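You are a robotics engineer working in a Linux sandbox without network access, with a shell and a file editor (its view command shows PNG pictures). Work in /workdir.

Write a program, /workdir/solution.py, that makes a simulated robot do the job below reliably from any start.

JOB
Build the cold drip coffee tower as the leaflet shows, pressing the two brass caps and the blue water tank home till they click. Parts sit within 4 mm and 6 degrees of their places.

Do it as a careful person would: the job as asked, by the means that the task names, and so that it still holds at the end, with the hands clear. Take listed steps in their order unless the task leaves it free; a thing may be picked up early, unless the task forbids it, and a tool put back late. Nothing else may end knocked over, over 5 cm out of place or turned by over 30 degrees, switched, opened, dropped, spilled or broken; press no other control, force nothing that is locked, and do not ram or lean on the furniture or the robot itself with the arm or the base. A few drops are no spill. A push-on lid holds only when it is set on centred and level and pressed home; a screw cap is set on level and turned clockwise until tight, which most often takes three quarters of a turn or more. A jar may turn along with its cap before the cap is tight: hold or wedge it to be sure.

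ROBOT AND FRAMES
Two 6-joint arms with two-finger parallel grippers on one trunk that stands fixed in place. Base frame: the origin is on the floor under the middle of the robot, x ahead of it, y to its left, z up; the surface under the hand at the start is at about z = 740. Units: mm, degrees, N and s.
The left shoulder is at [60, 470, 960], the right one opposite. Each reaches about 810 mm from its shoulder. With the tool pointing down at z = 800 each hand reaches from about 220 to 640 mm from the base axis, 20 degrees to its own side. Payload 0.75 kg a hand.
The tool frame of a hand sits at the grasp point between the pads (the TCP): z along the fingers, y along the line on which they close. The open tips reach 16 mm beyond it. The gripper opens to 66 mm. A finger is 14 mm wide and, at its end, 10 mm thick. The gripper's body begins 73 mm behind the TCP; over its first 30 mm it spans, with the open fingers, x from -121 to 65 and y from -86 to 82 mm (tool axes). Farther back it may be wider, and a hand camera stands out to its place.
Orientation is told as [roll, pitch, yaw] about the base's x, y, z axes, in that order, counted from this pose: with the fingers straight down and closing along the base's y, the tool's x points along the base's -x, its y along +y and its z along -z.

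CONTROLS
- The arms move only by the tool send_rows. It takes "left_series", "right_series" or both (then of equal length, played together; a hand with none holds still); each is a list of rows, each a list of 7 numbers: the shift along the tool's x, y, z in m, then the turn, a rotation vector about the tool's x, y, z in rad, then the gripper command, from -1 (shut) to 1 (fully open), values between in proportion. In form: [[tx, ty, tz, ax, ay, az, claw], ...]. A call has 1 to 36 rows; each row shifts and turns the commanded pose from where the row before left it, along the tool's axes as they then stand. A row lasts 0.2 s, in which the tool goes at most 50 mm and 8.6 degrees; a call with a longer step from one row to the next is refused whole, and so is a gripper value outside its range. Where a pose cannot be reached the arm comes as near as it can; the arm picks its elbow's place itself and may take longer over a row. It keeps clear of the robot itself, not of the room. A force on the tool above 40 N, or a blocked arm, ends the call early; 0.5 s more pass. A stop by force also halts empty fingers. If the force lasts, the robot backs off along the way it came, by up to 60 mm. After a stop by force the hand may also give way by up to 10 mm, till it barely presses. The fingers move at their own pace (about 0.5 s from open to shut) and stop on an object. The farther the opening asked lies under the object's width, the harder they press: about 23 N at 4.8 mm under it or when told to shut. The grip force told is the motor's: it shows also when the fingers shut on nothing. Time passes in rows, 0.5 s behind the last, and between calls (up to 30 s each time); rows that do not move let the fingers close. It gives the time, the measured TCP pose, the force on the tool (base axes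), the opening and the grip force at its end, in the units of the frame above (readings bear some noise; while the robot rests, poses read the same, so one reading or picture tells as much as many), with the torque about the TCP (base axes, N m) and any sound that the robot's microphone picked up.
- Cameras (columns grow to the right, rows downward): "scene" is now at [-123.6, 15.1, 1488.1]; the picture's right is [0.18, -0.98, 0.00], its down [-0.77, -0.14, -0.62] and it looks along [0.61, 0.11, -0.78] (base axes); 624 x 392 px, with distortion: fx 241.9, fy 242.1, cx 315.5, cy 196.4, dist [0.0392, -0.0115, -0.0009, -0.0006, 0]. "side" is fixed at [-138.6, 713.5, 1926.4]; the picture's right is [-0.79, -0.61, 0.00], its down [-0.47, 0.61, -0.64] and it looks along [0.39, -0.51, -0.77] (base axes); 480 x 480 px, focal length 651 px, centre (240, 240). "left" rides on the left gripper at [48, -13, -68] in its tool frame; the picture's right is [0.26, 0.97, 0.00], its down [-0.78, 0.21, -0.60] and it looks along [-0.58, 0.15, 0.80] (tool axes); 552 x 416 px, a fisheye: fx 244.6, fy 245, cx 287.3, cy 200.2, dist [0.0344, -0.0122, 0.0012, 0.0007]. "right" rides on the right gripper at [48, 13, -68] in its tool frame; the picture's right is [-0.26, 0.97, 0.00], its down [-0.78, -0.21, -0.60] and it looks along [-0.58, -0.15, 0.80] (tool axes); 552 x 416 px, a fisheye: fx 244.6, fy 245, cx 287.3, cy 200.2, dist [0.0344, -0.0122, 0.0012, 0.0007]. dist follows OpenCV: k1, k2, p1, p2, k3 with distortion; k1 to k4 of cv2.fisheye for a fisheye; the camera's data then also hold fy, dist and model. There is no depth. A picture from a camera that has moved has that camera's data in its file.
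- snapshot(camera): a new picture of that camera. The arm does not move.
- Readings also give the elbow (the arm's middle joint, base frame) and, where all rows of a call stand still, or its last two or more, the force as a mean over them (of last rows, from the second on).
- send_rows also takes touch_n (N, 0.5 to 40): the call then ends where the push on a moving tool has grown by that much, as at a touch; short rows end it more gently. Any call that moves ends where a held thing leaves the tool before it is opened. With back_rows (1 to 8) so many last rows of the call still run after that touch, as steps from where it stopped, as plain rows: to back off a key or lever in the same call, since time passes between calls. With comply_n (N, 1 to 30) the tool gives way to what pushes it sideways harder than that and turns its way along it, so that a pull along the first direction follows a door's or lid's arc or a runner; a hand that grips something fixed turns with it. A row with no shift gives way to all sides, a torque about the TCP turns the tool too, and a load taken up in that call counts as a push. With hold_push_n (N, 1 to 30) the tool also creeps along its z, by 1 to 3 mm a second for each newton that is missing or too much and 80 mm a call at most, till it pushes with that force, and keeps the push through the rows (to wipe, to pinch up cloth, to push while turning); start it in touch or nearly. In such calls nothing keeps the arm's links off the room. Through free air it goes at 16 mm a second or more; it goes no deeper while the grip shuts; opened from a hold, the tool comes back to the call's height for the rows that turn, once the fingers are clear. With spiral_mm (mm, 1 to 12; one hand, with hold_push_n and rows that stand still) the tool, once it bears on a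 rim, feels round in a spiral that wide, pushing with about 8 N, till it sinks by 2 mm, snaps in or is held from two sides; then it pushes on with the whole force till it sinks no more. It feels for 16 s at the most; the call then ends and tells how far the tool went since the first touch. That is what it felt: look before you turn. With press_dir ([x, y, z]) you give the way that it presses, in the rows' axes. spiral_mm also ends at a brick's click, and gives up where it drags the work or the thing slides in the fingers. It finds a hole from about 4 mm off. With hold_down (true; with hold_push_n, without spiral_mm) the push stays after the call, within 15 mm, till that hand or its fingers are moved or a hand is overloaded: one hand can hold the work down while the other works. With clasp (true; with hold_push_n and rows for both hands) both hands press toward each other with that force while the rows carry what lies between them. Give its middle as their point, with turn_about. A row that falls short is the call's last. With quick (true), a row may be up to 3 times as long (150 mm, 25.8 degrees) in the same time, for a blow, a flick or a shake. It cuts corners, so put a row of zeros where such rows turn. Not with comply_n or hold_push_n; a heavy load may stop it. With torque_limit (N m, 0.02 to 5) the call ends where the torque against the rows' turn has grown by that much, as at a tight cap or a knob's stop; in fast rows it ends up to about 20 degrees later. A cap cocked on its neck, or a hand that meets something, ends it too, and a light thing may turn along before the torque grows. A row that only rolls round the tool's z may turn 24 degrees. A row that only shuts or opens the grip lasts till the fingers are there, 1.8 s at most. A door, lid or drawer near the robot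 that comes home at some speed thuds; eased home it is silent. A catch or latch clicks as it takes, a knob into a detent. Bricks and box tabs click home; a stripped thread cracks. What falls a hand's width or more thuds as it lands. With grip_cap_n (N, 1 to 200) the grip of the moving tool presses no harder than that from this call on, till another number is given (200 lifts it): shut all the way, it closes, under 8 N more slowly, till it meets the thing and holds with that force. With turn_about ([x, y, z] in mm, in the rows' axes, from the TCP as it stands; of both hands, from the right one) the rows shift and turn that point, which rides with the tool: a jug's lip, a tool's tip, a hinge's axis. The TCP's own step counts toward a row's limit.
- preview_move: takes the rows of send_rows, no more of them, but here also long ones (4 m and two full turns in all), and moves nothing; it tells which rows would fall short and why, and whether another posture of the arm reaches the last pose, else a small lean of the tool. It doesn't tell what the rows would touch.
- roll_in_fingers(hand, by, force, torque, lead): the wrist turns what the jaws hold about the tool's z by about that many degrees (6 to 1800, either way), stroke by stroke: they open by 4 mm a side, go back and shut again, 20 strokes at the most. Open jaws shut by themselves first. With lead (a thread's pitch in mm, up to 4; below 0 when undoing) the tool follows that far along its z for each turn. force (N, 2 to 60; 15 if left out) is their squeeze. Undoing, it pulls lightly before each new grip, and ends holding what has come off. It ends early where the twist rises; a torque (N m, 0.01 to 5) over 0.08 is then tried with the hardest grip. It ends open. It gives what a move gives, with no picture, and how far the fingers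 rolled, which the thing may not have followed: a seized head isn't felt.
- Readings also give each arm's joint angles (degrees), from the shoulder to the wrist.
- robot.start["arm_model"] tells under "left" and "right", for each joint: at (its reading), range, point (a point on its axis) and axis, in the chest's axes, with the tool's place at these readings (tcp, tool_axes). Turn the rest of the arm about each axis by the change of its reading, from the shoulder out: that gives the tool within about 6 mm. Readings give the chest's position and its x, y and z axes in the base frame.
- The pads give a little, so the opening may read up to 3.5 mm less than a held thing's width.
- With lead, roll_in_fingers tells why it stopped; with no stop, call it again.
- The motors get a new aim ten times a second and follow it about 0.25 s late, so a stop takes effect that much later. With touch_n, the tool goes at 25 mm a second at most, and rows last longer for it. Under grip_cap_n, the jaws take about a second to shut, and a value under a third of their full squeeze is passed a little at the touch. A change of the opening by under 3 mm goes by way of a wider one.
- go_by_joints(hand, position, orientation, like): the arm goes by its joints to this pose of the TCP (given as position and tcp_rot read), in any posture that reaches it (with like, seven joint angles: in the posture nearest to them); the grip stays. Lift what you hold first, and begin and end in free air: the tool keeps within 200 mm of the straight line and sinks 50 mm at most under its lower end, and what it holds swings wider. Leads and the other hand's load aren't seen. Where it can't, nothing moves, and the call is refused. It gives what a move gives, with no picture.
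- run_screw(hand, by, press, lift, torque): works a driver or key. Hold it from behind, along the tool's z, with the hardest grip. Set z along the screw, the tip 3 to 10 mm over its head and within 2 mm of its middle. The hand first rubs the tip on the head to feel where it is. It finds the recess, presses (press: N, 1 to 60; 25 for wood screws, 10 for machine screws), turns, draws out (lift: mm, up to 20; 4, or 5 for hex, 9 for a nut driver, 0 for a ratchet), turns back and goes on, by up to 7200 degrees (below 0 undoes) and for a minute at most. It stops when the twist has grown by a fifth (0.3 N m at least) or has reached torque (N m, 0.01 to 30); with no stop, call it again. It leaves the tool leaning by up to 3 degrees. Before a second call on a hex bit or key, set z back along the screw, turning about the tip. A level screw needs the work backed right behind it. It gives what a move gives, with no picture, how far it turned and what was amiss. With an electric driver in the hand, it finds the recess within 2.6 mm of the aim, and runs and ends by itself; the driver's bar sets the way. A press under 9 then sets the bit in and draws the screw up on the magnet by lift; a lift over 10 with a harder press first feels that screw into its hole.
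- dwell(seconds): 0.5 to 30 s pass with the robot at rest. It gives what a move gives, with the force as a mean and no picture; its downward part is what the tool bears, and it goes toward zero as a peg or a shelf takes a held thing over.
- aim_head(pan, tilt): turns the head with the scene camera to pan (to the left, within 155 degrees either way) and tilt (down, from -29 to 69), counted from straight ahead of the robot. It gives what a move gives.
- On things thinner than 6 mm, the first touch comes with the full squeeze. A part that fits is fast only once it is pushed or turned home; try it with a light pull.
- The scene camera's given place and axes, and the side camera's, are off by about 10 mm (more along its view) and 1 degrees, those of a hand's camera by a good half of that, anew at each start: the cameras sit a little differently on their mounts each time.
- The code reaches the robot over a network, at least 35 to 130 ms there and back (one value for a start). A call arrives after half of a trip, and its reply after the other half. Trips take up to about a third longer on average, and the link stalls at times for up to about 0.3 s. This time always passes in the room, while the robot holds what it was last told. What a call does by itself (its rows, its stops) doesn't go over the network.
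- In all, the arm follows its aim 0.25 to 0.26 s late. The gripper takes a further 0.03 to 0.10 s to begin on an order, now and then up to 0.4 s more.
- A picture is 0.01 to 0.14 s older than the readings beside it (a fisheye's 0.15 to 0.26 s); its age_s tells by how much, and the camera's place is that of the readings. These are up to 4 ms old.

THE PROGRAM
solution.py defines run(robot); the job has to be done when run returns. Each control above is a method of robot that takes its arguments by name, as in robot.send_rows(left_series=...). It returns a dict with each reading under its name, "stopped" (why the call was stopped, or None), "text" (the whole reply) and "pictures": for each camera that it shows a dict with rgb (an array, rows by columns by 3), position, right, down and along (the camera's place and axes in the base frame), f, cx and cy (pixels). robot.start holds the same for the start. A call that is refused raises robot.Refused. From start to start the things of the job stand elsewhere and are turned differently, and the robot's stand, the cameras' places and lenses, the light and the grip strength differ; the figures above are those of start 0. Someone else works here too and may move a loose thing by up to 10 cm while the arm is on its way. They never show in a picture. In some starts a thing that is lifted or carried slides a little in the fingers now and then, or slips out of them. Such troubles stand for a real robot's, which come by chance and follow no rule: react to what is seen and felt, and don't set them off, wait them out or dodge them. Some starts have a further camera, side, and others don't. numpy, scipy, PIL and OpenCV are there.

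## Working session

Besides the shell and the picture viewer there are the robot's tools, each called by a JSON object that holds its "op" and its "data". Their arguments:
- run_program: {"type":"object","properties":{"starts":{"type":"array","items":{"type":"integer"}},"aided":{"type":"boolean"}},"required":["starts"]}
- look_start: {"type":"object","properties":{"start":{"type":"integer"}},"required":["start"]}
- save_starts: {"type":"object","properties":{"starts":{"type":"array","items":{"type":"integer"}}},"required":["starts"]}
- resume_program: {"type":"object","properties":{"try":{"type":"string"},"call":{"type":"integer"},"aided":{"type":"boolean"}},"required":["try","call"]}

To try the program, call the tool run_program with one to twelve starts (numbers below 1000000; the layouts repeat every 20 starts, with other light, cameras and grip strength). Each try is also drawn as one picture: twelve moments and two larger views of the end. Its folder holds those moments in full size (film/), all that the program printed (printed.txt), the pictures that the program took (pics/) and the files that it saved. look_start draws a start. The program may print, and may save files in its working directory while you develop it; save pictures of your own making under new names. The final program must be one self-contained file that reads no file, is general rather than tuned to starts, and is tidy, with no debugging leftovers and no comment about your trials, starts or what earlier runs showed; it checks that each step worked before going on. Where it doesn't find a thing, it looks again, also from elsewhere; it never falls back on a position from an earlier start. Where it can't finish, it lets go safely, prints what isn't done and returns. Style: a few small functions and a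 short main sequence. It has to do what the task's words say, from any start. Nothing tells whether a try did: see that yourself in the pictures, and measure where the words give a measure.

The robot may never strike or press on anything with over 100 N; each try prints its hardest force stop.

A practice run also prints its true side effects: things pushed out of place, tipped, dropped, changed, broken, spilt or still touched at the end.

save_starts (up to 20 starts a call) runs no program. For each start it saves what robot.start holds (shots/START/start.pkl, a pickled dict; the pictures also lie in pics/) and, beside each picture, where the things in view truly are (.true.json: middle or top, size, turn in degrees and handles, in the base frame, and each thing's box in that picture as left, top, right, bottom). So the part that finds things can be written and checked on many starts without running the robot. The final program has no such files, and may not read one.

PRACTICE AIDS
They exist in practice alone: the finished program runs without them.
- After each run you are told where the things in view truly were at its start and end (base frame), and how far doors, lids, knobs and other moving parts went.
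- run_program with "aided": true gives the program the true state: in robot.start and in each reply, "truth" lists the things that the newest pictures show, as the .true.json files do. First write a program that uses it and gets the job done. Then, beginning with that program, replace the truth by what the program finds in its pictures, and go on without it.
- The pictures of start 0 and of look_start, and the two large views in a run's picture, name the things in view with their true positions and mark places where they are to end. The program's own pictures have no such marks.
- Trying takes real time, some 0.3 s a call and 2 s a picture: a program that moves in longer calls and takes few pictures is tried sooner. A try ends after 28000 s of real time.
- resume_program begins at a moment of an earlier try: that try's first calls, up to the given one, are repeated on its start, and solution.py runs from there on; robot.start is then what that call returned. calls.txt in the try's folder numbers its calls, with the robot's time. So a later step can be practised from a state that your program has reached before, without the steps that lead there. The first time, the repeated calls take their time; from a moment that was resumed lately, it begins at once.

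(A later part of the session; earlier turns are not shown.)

```bash
cd /workdir; cat src/30_plan.py src/40_bench.py
```

```text
# ---------------------------------------------------------------- planning

def gaps(points, obstacles, most=40):
    """How far each set of points (sets, points, 3) stays from the table, the robot's platform, the walls and the obstacles."""
    x, y, z = np.ascontiguousarray(np.moveaxis(points, -1, 0), np.float32)
    mounts = np.maximum(np.sqrt((x - 60) ** 2 + (abs(y) - 470) ** 2) - 90, z - 1020)
    gap = np.minimum(np.minimum(mounts, np.maximum(x - 172, z - 840)).min(1), most)
    low, high = (np.array([end(values, 1) for values in (x, y, z)]).T for end in (np.min, np.max))
    gap = np.min([gap, low[:, 2] - TABLE, 890 - high[:, 0], 610 - high[:, 1], 610 + low[:, 1]], 0)
    for shape, pose in obstacles:
        corners = np.float32(apply(pose, shape.corners))
        least, greatest = corners.min(0) - most, corners.max(0) + most
        near = np.flatnonzero(((low < greatest) & (high > least)).all(1) & (gap > -5))
        sets, which = np.nonzero(np.all([(values[near] > a) & (values[near] < b) for values, a, b in zip((x, y, z), least, greatest)], 0))
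        if len(sets):
            own = apply(np.float32(inverse(pose)), points[near[sets], which])
            np.minimum.at(gap, near[sets], np.min([hull.heights(own).max(0) for hull in shape.hulls], 0).astype(gap.dtype))
    return gap


def hand_points(opening):
    return HAND_SKIN + np.outer(HAND_SPREAD * opening, [0, 1, 0])


def room_for(kind):
    """The opening that passes round a thing."""
    return min(kind.width + (8 if kind is FILTER else 22), OPEN)


def strain(q):
    """How awkward joint angles are: outstretched, near a limit or the wrist's singular point, or twisted."""
    spare = np.minimum((q - LOWEST) / DEG - [4, 4, 3, 4, 3, 4], (HIGHEST - q) / DEG - [4, 0.8, 4, 4, 4, 4])
    near = np.maximum(1 - spare / [16, 10, 24, 16, 16, 16], 0)
    cost = 5 * (near ** 2).sum(-1) + (q[..., 3] / (90 * DEG)) ** 2 + (q[..., 5] / (150 * DEG)) ** 2
    return np.where((spare > 0).all(-1), cost, np.inf)


def grips(kind, headroom):
    """The ways to hold a kind so high above the table, as hand poses in its own axes, and a cost for each."""
    tilts = np.arange(-kind.tilts[1], kind.tilts[1] + 1, 3 if kind.round else 7)
    tilts, leans = np.array(list(product(tilts, [0] if kind.round else [-16, -8, 0, 8, 16]))).T
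    depths = min(kind.depth, headroom - 2.5) + kind.width / 2 * np.abs(np.sin(leans * DEG))
    poses = shift(0, 0, kind.pinch) @ turn(0, leans * DEG) @ turn(1, -tilts * DEG) @ TOOL_DOWN @ shift(-2, 0, depths - 16)
    return poses, ((tilts - 15) / 40) ** 2 + (leans / 10) ** 2


def spins(kind):
    return turn(2, np.arange(0, 360, 10 if kind.round else 180) * DEG)


def raised(kind, hand):
    """The hand lifted till its open fingers are clear of the thing, or the held thing is clear of its place."""
    return shift(0, 0, max(min(kind.height - kind.pinch, 20) + kind.depth, kind.entry) + 18) @ hand


def visit_costs(arm, kind, hands, obstacles):
    """What it costs to take or leave a thing with the hand at each pose: infinite where it can't be done."""
    stations = np.stack([hands, raised(kind, hands)], -3)
    q = arm.solve(stations)
    costs = strain(q - arm.offset).mean(-1) + (np.ptp(q[..., 3], axis=-1) / (20 * DEG)) ** 2
    costs = np.where(np.isnan(costs), np.inf, costs)
    able = np.isfinite(costs)
    if able.any():
        poses, points = np.float32(stations[able].reshape(-1, 4, 4)), np.float32(hand_points(room_for(kind)))
        tips, rest = (gaps(apply(poses, points[some]), obstacles, 20) for some in (points[:, 2] > -20, points[:, 2] <= -20))
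        gap = np.minimum(tips + 4, rest).reshape(-1, 2).min(1)
        costs[able] += np.where(gap > 4, (np.maximum(20 - gap, 0) / 7) ** 2, np.inf)
    return costs


@dataclass
class Spot:
    """A place on the bare table."""
    place: np.ndarray
    drop: float = 0
    supports = ()

    def pose(self):
        return self.place


@dataclass
class Carry:
    """A way to take a thing somewhere: the arm, its hand's pose in the thing's axes, and the thing's goal."""
    cost: float
    arm: Arm = None
    grip: np.ndarray = None
    goal: Spot = None


def carry_costs(arm, kind, pose, holds, obstacles):
    """The least cost of each hold at a pose of the thing, and the turn about its axis that gives it."""
    hands = pose @ spins(kind) @ holds[:, None]
    costs = visit_costs(arm, kind, hands, obstacles)
    if lean_of(pose) > 20 * DEG:
        costs += (hands[..., 2, 1] / 0.1) ** 2
    return costs.min(1), spins(kind)[costs.argmin(1)]


def plan_carry(arms, kind, start, goal, obstacles):
    """The cheapest way for one of the arms to carry a thing from a pose to a goal."""
    end, best = shift(0, 0, goal.drop) @ goal.pose(), Carry(np.inf)
    holds, costs = grips(kind, min(apply(pose, [0, 0, kind.pinch])[2] for pose in (start, end)) - TABLE)
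    for arm in arms:
        taking, spin = carry_costs(arm, kind, start, holds, obstacles)
        able = np.flatnonzero(costs + taking < best.cost)
        if len(able):
            total = (costs + taking)[able] + carry_costs(arm, kind, end, holds[able], obstacles)[0]
            if total.min() < best.cost:
                best = Carry(total.min(), arm, (spin @ holds)[able[total.argmin()]], goal)
    return best


def free_spots(arms, kind, table, obstacles):
    """A few spots on the table with room for a kind, those that both arms reach best first."""
    places = np.array(list(product(range(300, 600, 15), range(-240, 241, 15), [TABLE + 108])), float)
    ring = [(r * np.cos(a), r * np.sin(a), 0) for r in np.linspace(10, 55 if kind.round else 100, 4) for a in np.arange(16) * np.pi / 8]
    free = gaps(places[:, None] + ring, [(shape, shift(0, 0, 100) @ pose) for shape, pose in obstacles])
    far = np.max([norm(places[:, :2] - arm.shoulder[:2], axis=1) for arm in arms], 0)
    merit, spots = np.where((free > 0) & within(table, places, 55 if kind.round else 100), np.minimum(free, 25) * 3 - far, -np.inf), []
    while len(spots) < 5 and np.isfinite(merit.max()):
        place = places[merit.argmax()]
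        merit[norm(places - place, axis=1) < 70] = -np.inf
        spots += [Spot(shift(place[0], place[1], TABLE) @ turn(2, yaw * DEG)) for yaw in ([0] if kind.round else [0, 45, 90, 135])]
    return spots


def plan_relay(arms, kind, start, goal, table, obstacles):
    """The first of two carries that take a thing to its goal by way of a free spot on the table."""
    best = Carry(np.inf)
    for spot in free_spots(arms, kind, table, obstacles):
        first = plan_carry(arms, kind, start, spot, obstacles)
        if first.cost < best.cost:
            first.cost += plan_carry(arms, kind, spot.pose(), goal, obstacles).cost
            best = min(best, first, key=lambda carry: carry.cost)
    return best


def plan_view(arm, points, span, obstacles, screens, eyes):
    """A pose of the hand from which its camera sees the points from about a span away, and from another side than eyes."""
    middle = points.mean(0)
    turns, dips, spans = np.array(list(product(np.arange(-180, 180, 12) * DEG, np.radians([8, 20, 35, 50, 65]), (130, 160, 200, 250, 320, 400)))).T
    hands = (shift(*middle) @ turn(2, turns) @ turn(1, dips) @ shift(-spans, 0, 0) @ turn(1, -68 * DEG) @ TOOL_DOWN
             @ shift(*-arm.camera.local[:3, 3]))
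    costs = strain(arm.solve(hands) - arm.offset) + np.abs(spans - span) / 60 + (dips / (30 * DEG)) ** 2
    for eye in eyes:
        costs += 6 * np.cos(turns - np.arctan2(*(middle - eye)[1::-1])) ** 2
    able = np.flatnonzero(np.isfinite(costs))
    gap = gaps(body_points(arm, arm.solve(hands[able]), np.zeros((0, 3))), obstacles)
    costs[able] += np.where(gap > 18, (40 - gap) / 5, np.inf)
    for k in np.flatnonzero(np.isfinite(costs)):
        eye = (hands[k] @ arm.camera.local)[:3, 3]
        costs[k] += 12 * np.any([hidden(apply(inverse(pose), points), apply(inverse(pose), eye), shape, 0)
                                 for shape, pose in screens], 0).mean()
    if not np.isfinite(costs.min()):
        raise Trouble("there is no place to look from")
    return hands[costs.argmin()]


def body_points(arm, path, load):
    """Points on the hand, its load and the forearm, for each set of joint angles."""
    _, elbow, _, tool = arm.frames(path)
    return np.float32(np.concatenate([apply(tool, np.vstack([hand_points(arm.grip), load])), apply(elbow, FOREARM_SKIN)], 1))


def paced(arm, stops, step):
    """Joint angles through the stops, so that the hand goes about a step at a time, and gently at the ends."""
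    fine = np.vstack([np.linspace(a, b, 20) for a, b in zip(stops, stops[1:])])
    lengths = np.maximum(norm(np.diff(arm.tool(fine)[:, :3, 3], axis=0), axis=1), 280 * np.abs(np.diff(fine, axis=0)).max(1))
    along = np.r_[0, np.cumsum(lengths)]
    share = np.linspace(0, 1, int(1.3 * along[-1] / step) + 3)[1:]
    share -= 0.45 * np.sin(2 * np.pi * share) / (2 * np.pi)
    return np.array([np.interp(share * along[-1], along, angles) for angles in fine.T]).T


def plan_route(arm, goal, load, obstacles):
    """Joint angles that bring the hand and its load to a pose, well clear of everything."""
    ends = np.array([arm.hand.pose(), goal])
    first, last = arm.q, arm.solve(goal)
    if np.isnan(last).any():
        raise Trouble("the place is out of reach")
    least = min(gaps(body_points(arm, np.array([first, last]), load), obstacles).min() - 3, 10)
    best = (np.inf, None)
    for attempt in range(200):
        inward = (arm.shoulder - ends[:, :3, 3]) * [1, 1, 0]
        moves = (RANDOM.uniform(0, 1, (2, 1)) * UP + RANDOM.uniform(-0.1, 0.7, (2, 1)) * inward / norm(inward, axis=1, keepdims=True)
                 + RANDOM.normal(0, 0.1, (2, 3))) * min(30 * attempt, 250)
        stops = np.array([first, *arm.solve(shift(*moves.T) @ ends), last]) if attempt else np.array([first, last])
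        stops = stops[~np.isnan(stops).any(1)]
        path = paced(arm, stops, 20)
        gap = gaps(body_points(arm, path, load), obstacles)
        crowding = np.sum((np.maximum(35 - gap, 0) / 10) ** 2)
        if gap.min() > least and len(path) / 3 + crowding < best[0]:
            best = (len(path) / 3 + crowding, stops)
        if best[1] is not None and (attempt > 25 or gap.min() > 35):
            return paced(arm, best[1], 32)
    raise Trouble("there is no clear way")
# ---------------------------------------------------------------- the robot and what it knows

# Poses of the left hand that show its half of the table (x, y, z, tilt and turn in degrees); the right hand mirrors them.
LOOKOUTS = np.array([(430, 60, 970, 0, -45), (300, 130, 970, -15, -35), (320, 130, 950, 45, -60), (450, 250, 970, -10, -25),
                     (540, 90, 970, 25, -35), (560, 300, 980, 15, -15), (480, 440, 970, 5, 0), (320, 400, 970, -15, -10)])


class Thing(Node):
    def __init__(self, belief, kind):
        super().__init__(belief)
        self.kind, self.placed, self.lost = kind, False, False

    def lay(self, pose):
        """Takes the thing to lie loose at about this pose."""
        self.put(None, pose)
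        self.waver(2.5)
        self.lost = False

    def leeway(self, mm):
        """The root of a covariance for the ways the thing can move: between the fingertips, in the tower or on the table."""
        pose, spin = self.pose(), 0 if self.kind.round else 0.4
        if self.parent and not isinstance(self.parent, Thing):
            about, moves = self.parent.pose() @ shift(2, 0, 16 - self.kind.depth), spread((1, 0.25, 1), (0.3, 1.2, 0.3))
        elif self.parent or lean_of(pose) > 3 * DEG or pose[2, 3] > TABLE + 18:
            about, moves = pose @ shift(*self.kind.middle), spread(1, (1.2, 1.2, spin))
        else:
            about, moves = shift(*pose[:3, 3]), spread((1, 1, 0.1), (0.05, 0.05, spin))
        return adjoint(inverse(pose) @ about) * moves * mm

    def waver(self, mm):
        self.belief.fade(self.slot, 1, self.leeway(mm))

    def grasp(self, arm):
        """The fingers have shut on the thing, which centres it between them."""
        self.put(arm.hand, self.pose())
        self.local = shift(0, -apply(self.local, [0, 0, self.kind.pinch])[1], 0) @ self.local
        self.waver(1.5)

    def rest(self, parent, pose, mm):
        """Takes the thing to stand within about so far of a pose, in the tower or (with no parent) on the table."""
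        self.put(parent, pose)
        self.shake(mm)

    def shake(self, mm):
        self.loosen(mm * spread((1, 1, 0.6), (0.6, 0.6, 0 if self.kind.round else 0.4)))


class Bench:
    def __init__(self, robot):
        self.link, self.belief, self.things, self.base = Link(robot), Belief(), [], None
        self.arms = self.link.arms = [Arm(self.link, name, self.belief) for name in ("left", "right")]
        self.table = SPOTS[0, 0, :2], SPOTS[-1, -1, :2]
        for arm in self.arms:
            self.measure(arm, arm.hand, fingers(arm.opening), [], reach=20)
            arm.anchor()

    def other(self, arm):
        return self.arms[arm is self.arms[0]]

    def held(self, arm):
        return [thing for thing in self.things if thing.parent is arm.hand]

    def obstacles(self, *without):
        return [(thing.kind.shape, thing.pose()) for thing in self.things if thing not in without and not thing.lost]

    def screens(self, thing):
        """The things that may hide a thing."""
        return self.obstacles(thing, *(other for other in self.things if other.kind.clear))

    def measure(self, arm, node, shape, screens, leeway=None, guess=None, reach=15):
        """Seeks a shape in the arm's last picture, where it is expected or else within a leeway, and corrects the belief."""
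        pose, back = node.pose(), inverse(arm.camera.pose())
        slopes = adjoint(inverse(pose)) @ (node.slopes() - arm.camera.slopes())
        cov, screens = slopes @ self.belief.cov @ slopes.T, [(screen, back @ place) for screen, place in screens]
        fit = track(arm.picture, shape, back @ pose, cov, screens, None if guess is None else back @ guess, reach)
        if leeway is not None and fit.support < 0.8:
            wide = track(arm.picture, shape, back @ pose, cov + leeway @ leeway.T, screens, reach=50)
            if wide.support > max(fit.support + 0.1, 0.48) and wide.evidence > 1.2 * fit.evidence + 5:
                self.belief.fade(node.slot, 1, leeway)
                fit = wide
        if fit.good:
            self.belief.fuse(slopes, fit.information, fit.pull)
        return fit

    def look(self, arm, focus=None):
        """Takes a picture and measures all things near the camera. Returns the fit of the focus, which may have moved."""
        arm.picture, fits, others = self.link.picture(arm.name), {}, arm.jaws() + self.other(arm).body()
        for thing in sorted(self.things, key=lambda thing: thing is focus):
            to = (inverse(arm.camera.pose()) @ thing.pose())[:3, 3]
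            if norm(to) < 450 and to[2] > 0 and not thing.lost and thing.kind not in FIXTURES:
                leeway = thing.leeway(8) if thing is focus and thing.parent in (None, arm.hand) else None
                fits[thing] = self.measure(arm, thing, thing.kind.shape, others + self.screens(thing), leeway)
        return fits.get(focus, Fit())

    def travel(self, arm, pose, onward=None):
        held = self.held(arm)
        load = np.vstack([np.zeros((0, 3))] + [apply(t.local, hull.skin(10)) for t in held for hull in t.kind.shape.hulls])
        path = plan_route(arm, pose, load, self.obstacles(*held) + self.other(arm).body())
        if onward is None:
            arm.follow(path)
        else:
            arm.poise(pose, onward, path[:-1])

    def park(self, arm):
        home = shift(*arm.shoulder) @ shift(260, 0, 90) @ TOOL_DOWN
        if norm((home - arm.hand.pose())[:3, 3]) > 40:
            self.travel(arm, home)

    def watch(self, arm, thing, pose, span, eyes, busy=()):
        """Brings the arm's camera to where it would see the thing at a pose, clear of the busy shapes."""
        points = apply(pose, np.vstack([hull.skin(15) for hull in thing.kind.shape.hulls]))
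        arm.grip, obstacles = OPEN, self.obstacles() + self.other(arm).body() + list(busy)
        self.travel(arm, plan_view(arm, points, span, obstacles, self.other(arm).body() + self.screens(thing), eyes))

    def tour(self, arm, scatter):
        """Takes the arm round those of its lookouts that it can get to, and yields after a look from each."""
        side, arm.grip = 1 if arm.name == "left" else -1, OPEN
        self.park(self.other(arm))
        for x, y, z, tilt, yaw in LOOKOUTS + scatter * RANDOM.uniform(-1, 1, LOOKOUTS.shape) * [40, 40, 0, 10, 25]:
            with suppress(Trouble):
                self.travel(arm, shift(x, side * y, z) @ turn(2, side * yaw * DEG) @ turn(1, -tilt * DEG) @ TOOL_DOWN)
                self.look(arm)
                yield

    def view(self, arm):
        return View(arm.picture, arm.camera.pose(), arm.jaws() + self.other(arm).body() + self.obstacles())

    def calibrate(self, arm):
        """Finds the tower's base with an arm whose errors are not yet known."""
        base = self.base
        base.lost = True
        for scatter in (0, 1, 1):
            for _ in self.tour(arm, scatter):
                view = View(arm.picture, arm.camera.pose(), arm.jaws())
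                rough = view.back @ find(BASE, [view], self.table, [])[0]
                jaws = [(shape, view.back @ pose) for shape, pose in arm.jaws()]
                fit = track(arm.picture, BASE.shape, rough, np.diag(spread(10, 4) ** 2), jaws, reach=20)
                if fit.support < 0.7 or fit.count < 200:
                    continue
                pose = arm.camera.pose() @ fit.pose
                if arm is self.arms[0]:
                    base.put(None, shift(*pose[:2, 3], TABLE) @ turn(2, yaw_of(pose)))
                    base.loosen(spread((30, 30, 0.2), (0.05, 0.05, 8)))
                guess = max(pose @ spins(BASE), key=lambda pose: pose[:3, 0] @ base.pose()[:3, 0])
                base.lost = not self.measure(arm, base, BASE.shape, arm.jaws(), guess=guess, reach=3).good
                if not base.lost:
                    return
        raise Trouble("the base is nowhere to be seen")

    def survey(self):
        """Calibrates both arms on the base and finds all the other things."""
        self.base, shots = Thing(self.belief, BASE), []
        self.base.placed, self.things = True, [self.base]
        for arm in self.arms:
            self.calibrate(arm)
            shots += [(self.view(arm), self.base.pose()) for _ in self.tour(arm, 0)]
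        for view, base in shots:
            view.back = view.back @ base @ inverse(self.base.pose())
        views, doubtful = [view for view, _ in shots], []
        self.table = table_top(views)
        for kind in PARTS:
            pose, edges = find(kind, views, self.table, self.obstacles())
            thing = Thing(self.belief, kind)
            thing.lay(pose)
            self.things.append(thing)
            thing.lost = edges < kind.faint
            if edges < 1.3 * kind.faint or lean_of(pose) > 0:
                doubtful.append(thing)
            for view in views if not thing.lost else ():
                view.cover(kind.shape, pose)
        for thing in doubtful:
            if thing.kind not in FIXTURES:
                self.search(thing)

    def close_views(self, thing, span):
        """Views, from several sides, of where a thing is thought to be."""
        views, eyes = [], []
        near, far = sorted(self.arms, key=lambda arm: norm(arm.shoulder - thing.pose()[:3, 3]))
        for arm in (near, near, far):
            with suppress(Trouble):
                self.park(self.other(arm))
                self.watch(arm, thing, thing.pose(), span, eyes)
                self.look(arm)
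                views.append(self.view(arm))
                eyes.append(arm.camera.pose()[:3, 3])
        return views

    def search(self, thing):
        """Finds a thing anew: near where it was, else all over the table, and makes sure of it from close by."""
        kind, thing.lost, views, toured = thing.kind, True, [], False
        for _ in range(5):
            before = apply(thing.pose(), kind.middle)
            views = views[-19:] + self.close_views(thing, 250)
            pose, edges = find(kind, views, self.table, self.obstacles())
            if edges < kind.faint:
                views += [self.view(arm) for arm in self.arms for _ in self.tour(arm, toured)]
                toured, (pose, edges) = True, find(kind, views, self.table, self.obstacles())
            elif norm(apply(pose, kind.middle) - before) < 50:
                return thing.lay(pose)
            thing.put(None, pose)
        raise Trouble(f"the {kind.name} is nowhere to be seen")
```

```bash
cd /workdir; cat src/05_belief.py src/08_shapes.py src/20_picture.py
```

```text
# ---------------------------------------------------------------- what is known, and how well

class Belief:
    """A Kalman filter over the errors of all poses and of the arms' calibration, six numbers for each."""

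    def __init__(self, room=44):
        self.nudges, self.cov = [], np.zeros((6 * room, 6 * room))

    def add(self, nudge, deviations):
        """Takes on six numbers; nudge(step) corrects them."""
        slot = slice(6 * len(self.nudges), 6 * len(self.nudges) + 6)
        self.nudges.append(nudge)
        self.fade(slot, 0, np.diag(deviations))
        return slot

    def fade(self, slot, keep, doubt):
        """Keeps a share of what is known of these numbers, and adds fresh doubt (a covariance's root)."""
        self.cov[slot] *= keep
        self.cov[:, slot] *= keep
        self.cov[slot, slot] += doubt @ doubt.T

    def fuse(self, slopes, information, pull):
        """Takes in a measurement of slopes @ errors, in information form."""
        cross = self.cov @ slopes.T
        gain = cross @ inverse(np.eye(6) + information @ slopes @ cross)
        self.cov -= gain @ information @ cross.T
        self.cov = (self.cov + self.cov.T) / 2
        for nudge, step in zip(self.nudges, (gain @ pull).reshape(-1, 6)):
            nudge(step)


class Node:
    """An uncertain pose, told from its parent's (or from the base frame)."""

    def __init__(self, belief, parent=None, local=np.eye(4), deviations=np.zeros(6)):
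        self.belief, self.parent, self.local = belief, parent, local
        self.slot = belief.add(self.nudge, deviations)

    def nudge(self, step):
        self.local = self.local @ twist(step)

    def pose(self):
        return self.parent.pose() @ self.local if self.parent else self.local

    def slopes(self):
        """This pose's twist, in the base frame, for each of the belief's numbers."""
        slopes = self.parent.slopes() if self.parent else np.zeros((6, len(self.belief.cov)))
        slopes[:, self.slot] += adjoint(self.pose())
        return slopes

    def put(self, parent, pose):
        """Starts afresh at a pose in the base frame, riding on parent."""
        self.parent, self.local = parent, inverse(parent.pose()) @ pose if parent else pose
        self.belief.fade(self.slot, 0, np.zeros((6, 6)))

    def loosen(self, deviations, about=None):
        """Adds doubt, told in the axes of a pose (if none: in level axes at the thing's own place)."""
        pose = self.pose()
        about = shift(*pose[:3, 3]) if about is None else about
        self.belief.fade(self.slot, 1, adjoint(inverse(pose) @ about) * deviations)
# ---------------------------------------------------------------- shapes

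class Hull:
    """A convex solid, as the planes that bound it."""

    def __init__(self, corners):
        self.corners = np.array(corners, float)
        self.planes = np.unique(ConvexHull(self.corners).equations.round(5), axis=0).astype(np.float32)
        self.middle = (self.corners.min(0) + self.corners.max(0)) / 2

    def heights(self, points):
        """How far rows of points lie outside each plane: (planes, points)."""
        return self.planes[:, :3] @ np.float32(points).T + self.planes[:, 3:]

    @cache
    def skin(self, step):
        """Points all over the surface, at most a step apart."""
        points = []
        for face in self.corners[ConvexHull(self.corners).simplices]:
            count = int(norm(face - np.roll(face, 1, 0), axis=1).max() / step * 2) + 1
            points += [np.array([i, j, count - i - j]) @ face / count for i in range(count + 1) for j in range(count + 1 - i)]
        points = np.vstack([self.corners, points])
        return points[np.unique(np.round(points / step), axis=0, return_index=True)[1]]

    def hides(self, points, eye, grow):
        """Which points lie behind the solid, grown by so much."""
        near, far = self.heights([eye]) - grow, self.heights(points) - grow
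        share = near / np.where(near == far, 1e-9, near - far)
        enter = np.where(near > 0, np.where(far < 0, share, 2), 0).max(0)
        leave = np.where((far > 0) & (near <= 0), share, 1).min(0)
        return enter < leave


@dataclass
class Shape:
    """Solids, and the straight edges, rings (x, radius, z) and turned walls (x, r0, z0, r1, z1) that show."""
    hulls: tuple = ()
    edges: tuple = ()
    rings: tuple = ()
    walls: tuple = ()

    def __add__(self, other):
        return Shape(self.hulls + other.hulls, self.edges + other.edges, self.rings + other.rings, self.walls + other.walls)

    @cached_property
    def corners(self):
        return np.vstack([hull.corners for hull in self.hulls])

    @cached_property
    def balls(self):
        """Middle and radius of a ball round each solid."""
        return np.array([(*hull.middle, norm(hull.corners - hull.middle, axis=1).max()) for hull in self.hulls])

    def outline(self, eye, step):
        """Points along all lines that could show from eye, and the lines' directions there."""
        lines = list(self.edges)
        for x, r0, z0, r1, z1 in self.walls:
            graze = (r0 + (r1 - r0) * (eye[2] - z0) / (z1 - z0)) / np.hypot(eye[0] - x, eye[1])
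            for side in (-1, 1) if abs(graze) < 1 else ():
                angle = np.arctan2(eye[1], eye[0] - x) + side * np.arccos(graze)
                lines.append([(x + r * np.cos(angle), r * np.sin(angle), z) for r, z in ((r0, z0), (r1, z1))])
        starts, ends = np.array(lines, float).reshape(-1, 2, 3).transpose(1, 0, 2)
        line, share = divide(np.int32(norm(ends - starts, axis=1) / step))
        spans = (ends - starts)[line]
        circles = np.array(self.rings, float).reshape(-1, 3)
        ring, angle = divide(np.maximum(np.int32(2 * np.pi * circles[:, 1] / step), 4))
        (x, radius, z), cos, sin = circles[ring].T, np.cos(2 * np.pi * angle), np.sin(2 * np.pi * angle)
        return (np.vstack([starts[line] + share[:, None] * spans, np.array([x + radius * cos, radius * sin, z]).T]),
                np.vstack([spans / norm(spans, axis=1, keepdims=True), np.array([-sin, cos, 0 * z]).T]))


def divide(counts):
    """Divides some lines into so many pieces each: the line of every piece, and how far along it its middle lies."""
    line = np.repeat(np.arange(len(counts)), counts)
    return line, (np.cumsum(counts)[line] - np.arange(len(line)) - 0.5) / counts[line]


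def lathe(*profile, x=0):
    """A turned shape from its (radius, height) corners, bottom first."""
    walls = tuple((x, *a, *b) for a, b in zip(profile, profile[1:]) if b[1] > a[1])
    angles = np.arange(16) * np.pi / 8
    hulls = tuple(Hull([(x + r * np.cos(a), r * np.sin(a), z) for r, z in ((r0, z0), (r1, z1)) for a in angles])
                  for _, r0, z0, r1, z1 in walls)
    return Shape(hulls, (), tuple((x, r, z) for r, z in profile), walls)


def rings(*circles, x=0):
    return Shape(rings=tuple((x, r, z) for r, z in circles))


def prism(bottom, top):
    """The solid between two outlines with as many corners each."""
    edges = [pair for face in (bottom, top) for pair in zip(face, face[1:] + face[:1])] + list(zip(bottom, top))
    return Shape((Hull(bottom + top),), tuple(edges))


def block(xs, ys, zs):
    corners = [(xs[0], ys[0]), (xs[1], ys[0]), (xs[1], ys[1]), (xs[0], ys[1])]
    return prism(*([(x, y, z) for x, y in corners] for z in zs))


def slab(length, width, low, high):
    return block((-length / 2, length / 2), (-width / 2, width / 2), (low, high))


# ---------------------------------------------------------------- pictures

class Picture:
    """A hand camera's fisheye picture, with its edges. Pixels and directions in it are complex numbers."""

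    def __init__(self, data):
        angles = np.linspace(0.01, 1.3, 40)
        radii, flat = angles * np.polyval([*data["dist"][::-1], 1], angles ** 2), np.tan(angles / 2)
        self.lens = np.float32(np.polyfit(flat ** 2, radii / flat, 4))
        self.f, self.fy, self.centre = float(data["f"]), float(data["fy"]), complex(data["cx"], data["cy"])
        self.rgb, self.grains = data["rgb"], {}

    @lru_cache(2)
    def tones(self):
        """Brightness and two colour contrasts, and the light that an edge's steepness is told against."""
        tones = cv2.GaussianBlur(np.float32(self.rgb), (0, 0), 0.7) @ np.float32([[0.33, 0.8, -0.4], [0.34, 0, 0.8], [0.33, -0.8, -0.4]])
        return tones, cv2.GaussianBlur(tones[..., 0], (0, 0), 2) + 25

    def grain(self, blur=0):
        """For each pixel, the normal of the edge there with its angle doubled, up to 127 long."""
        if blur and blur not in self.grains:
            self.grains[blur] = np.int8(cv2.GaussianBlur(np.float32(self.grain()), (0, 0), blur).round())
        elif blur not in self.grains:
            tones, light = self.tones()
            doubled = (cv2.Sobel(tones, -1, 1, 0) + 1j * cv2.Sobel(tones, -1, 0, 1)) ** 2 @ np.complex64([1 / 64] * 3)
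            self.grains[0] = np.int8(pairs(127 * doubled / (abs(doubled) + (0.02 * light) ** 2)).round())
        return self.grains[blur]

    def project(self, points):
        """Pixels for points in the camera's axes."""
        x, y, z = np.moveaxis(points, -1, 0)
        far = np.sqrt(x * x + y * y + z * z) + 1e-4
        scale = np.polyval(self.lens, np.minimum((far - z) / (far + z), 0.6)) / (far + z)
        return x * scale * self.f + 1j * (y * scale * self.fy) + self.centre

    def shows(self, pixels):
        height, width, _ = self.rgb.shape
        return (abs(pixels - self.centre) < 265) & (abs(pixels.real - width / 2) < width / 2 - 5) & (abs(pixels.imag - height / 2) < height / 2 - 5)

    def lines(self, points, ways):
        """Pixels for points on lines, and the lines' normals there."""
        pixels = self.project(points)
        along = self.project(points + 0.2 * ways) - pixels
        return pixels, along * (1j / (abs(along) + 1e-9))

    def support(self, pixels, normals, blur=0):
        """From -1 to 1: whether an edge with such a normal passes each pixel."""
        grain, doubled = pick(self.grain(blur), pixels), normals * normals / 127
        return grain[..., 0] * doubled.real + grain[..., 1] * doubled.imag

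    def nearest_edges(self, pixels, normals, reach):
        """How far along each normal the best edge lies, and how clear it is (0 to 1)."""
        (tones, light), offsets = self.tones(), np.arange(-reach - 2, reach + 2.1, 0.5)
        tones = sum(pick(tones, pixels[:, None] + (offsets + 1j * k) * normals[:, None], cv2.INTER_LINEAR) for k in (-1.2, 0, 1.2))
        steep = norm(tones[:, 4:] - tones[:, :-4], axis=-1) / 6 / pick(light, pixels)[:, None]
        before, at, after, offsets = steep[:, :-2], steep[:, 1:-1], steep[:, 2:], offsets[3:-3]
        peaks = at * ((at > before) & (at >= after))
        best = np.arange(len(pixels)), np.argmax(peaks / (peaks + 0.05) * np.exp(-0.8 * (offsets / reach) ** 2), 1)
        between = (before - after)[best] / np.minimum((before - 2 * at + after)[best], -1e-9)
        return offsets[best[1]] + np.clip(between, -1, 1) / 4, peaks[best] ** 2 / (peaks[best] ** 2 + 0.015 ** 2)


def pairs(numbers):
    return np.ascontiguousarray(numbers, np.complex64)[..., None].view(np.float32)


def pick(image, pixels, how=cv2.INTER_NEAREST):
    values = cv2.remap(image, pairs(np.atleast_2d(pixels)), None, how, borderMode=cv2.BORDER_REPLICATE)
    return values.reshape(pixels.shape + image.shape[2:])


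def hidden(points, eye, shape, grow):
    """Which points the shape hides from eye, all in its own axes."""
    rays, to, covered = points - eye, shape.balls[:, :3] - eye, np.zeros(len(points), bool)
    near = (to ** 2).sum(1) - np.maximum(rays @ to.T, 0) ** 2 / (rays ** 2).sum(1, keepdims=True) < (shape.balls[:, 3] + 3) ** 2
    for k in np.flatnonzero(near.any(0)):
        covered[near[:, k]] |= shape.hulls[k].hides(points[near[:, k]], eye, grow)
    return covered


def visible_outline(picture, shape, pose, screens):
    """The shape's outline, less what it and the screens hide. Poses are told from the camera."""
    eye = inverse(pose)[:3, 3]
    points, ways = shape.outline(eye, 3 * norm(shape.balls[:, :3] - eye, axis=1).mean() / picture.f)
    keep = picture.shows(picture.project(apply(pose, points))) & ~hidden(points, eye, shape, -0.2)
    for screen, place in screens if keep.any() else ():
        back = inverse(place)
        keep[keep] = ~hidden(apply(back @ pose, points[keep]), back[:3, 3], screen, 1.0)
    return points[keep], ways[keep]


def pixel_slopes(picture, pose, points):
    """How the points' pixels move with each of the six twists of the pose."""
    moved = picture.project(apply(pose @ SMALL_TWISTS, points))
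    return (moved[:6] - moved[6]).T / 1e-4


@dataclass
class Fit:
    """A shape's pose as fitted in a picture, how much of its outline bears it out, and what that tells."""
    pose: np.ndarray = None
    support: float = 0.0
    count: int = 0
    information: np.ndarray = None
    pull: np.ndarray = None

    @property
    def good(self):
        return self.support > 0.35 and self.count > 20

    @property
    def evidence(self):
        return (self.support - 0.2) * self.count


def roughly_align(picture, shape, pose, cov, screens, reach):
    """Tries many poses within cov, up to some pixels away. Returns the one best borne out by edges, and its outline."""
    while True:
        outline = visible_outline(picture, shape, pose, screens)
        if len(outline[0]) < 12:
            return pose, outline
        some = RANDOM.permutation(len(outline[0]))[:160]
        points, ways = outline[0][some], outline[1][some]
        pixels, normals = picture.lines(apply(pose, points), ways @ pose[:3, :3].T)
        slopes = pixel_slopes(picture, pose, points)
        leash = (slopes.conj().T @ slopes).real / len(points) / reach ** 2
        near = cov @ inverse(np.eye(6) + leash @ cov)
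        sizes, axes = np.linalg.eigh((near + near.T) / 2)
        root = axes * np.sqrt(np.maximum(sizes, 0))
        swings = np.sqrt(np.maximum(np.linalg.eigvalsh(root.T @ leash @ root), 0)) * reach
        if swings.max() < 0.6:
            return pose, outline
        blur = int(np.clip(round(swings.max() / 4), 0, 4))
        draws = np.float32(RANDOM.normal(size=(int(min(np.prod(1 + 2.5 * swings / (1 + blur)) * 8, 5000)), 6))) * 1.3
        draws[0] = 0
        scores = picture.support(np.complex64(pixels) + draws @ np.complex64(slopes @ root).T, np.complex64(normals), blur).mean(1)
        best = np.argmax(scores * np.exp(-0.01 * (draws ** 2).sum(1)))
        pose, reach = pose @ twist(root @ draws[best]), min(reach, swings.max()) / 2.5


def outline_bias(pose, points):
    """Covariance of the error that blur and an inexact shape leave in a fitted pose, however many points are used."""
    middle = points.mean(0)
    ray, size = middle - inverse(pose)[:3, 3], norm(points - middle, axis=1).mean()
    blur = 0.1 + 0.001 * norm(ray)
    root = np.c_[adjoint(shift(*middle)) * spread(blur, 3 * blur / size / DEG), np.r_[ray * 2 * blur / size, 0, 0, 0]]
    return root @ root.T


def track(picture, shape, expected, cov, screens, guess=None, reach=12):
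    """Fits a shape's outline to the picture's edges, near a pose that is expected with covariance cov."""
    pose, (points, ways) = roughly_align(picture, shape, expected if guess is None else guess, cov, screens, reach)
    if len(points) < 12:
        return Fit(pose)
    for band in (3, 2.5, 2, 1.5):
        pixels, normals = picture.lines(apply(pose, points), ways @ pose[:3, :3].T)
        offsets, clarity = picture.nearest_edges(pixels, normals, band)
        slopes = (pixel_slopes(picture, pose, points) * normals.conj()[:, None]).real
        step = untwist(inverse(expected) @ pose)
        offsets = offsets + slopes @ step
        variance = 0.4 ** 2 + (0.25 * picture.f / norm(apply(pose, points), axis=1)) ** 2
        for _ in range(4):
            weights = clarity / (1 + ((offsets - slopes @ step) / (0.4 * band)) ** 2)
            trust = weights / variance / (1 + weights.sum() / 30)
            information, pull = slopes.T @ (trust[:, None] * slopes), slopes.T @ (trust * offsets)
            step = cov @ np.linalg.solve(np.eye(6) + information @ cov, pull)
        pose = expected @ twist(step)
    pixels, normals = picture.lines(apply(pose, points), ways @ pose[:3, :3].T)
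    discount = inverse(np.eye(6) + information @ outline_bias(pose, points))
    return Fit(pose, picture.support(pixels, normals).mean(), len(points), discount @ information, discount @ pull)
```

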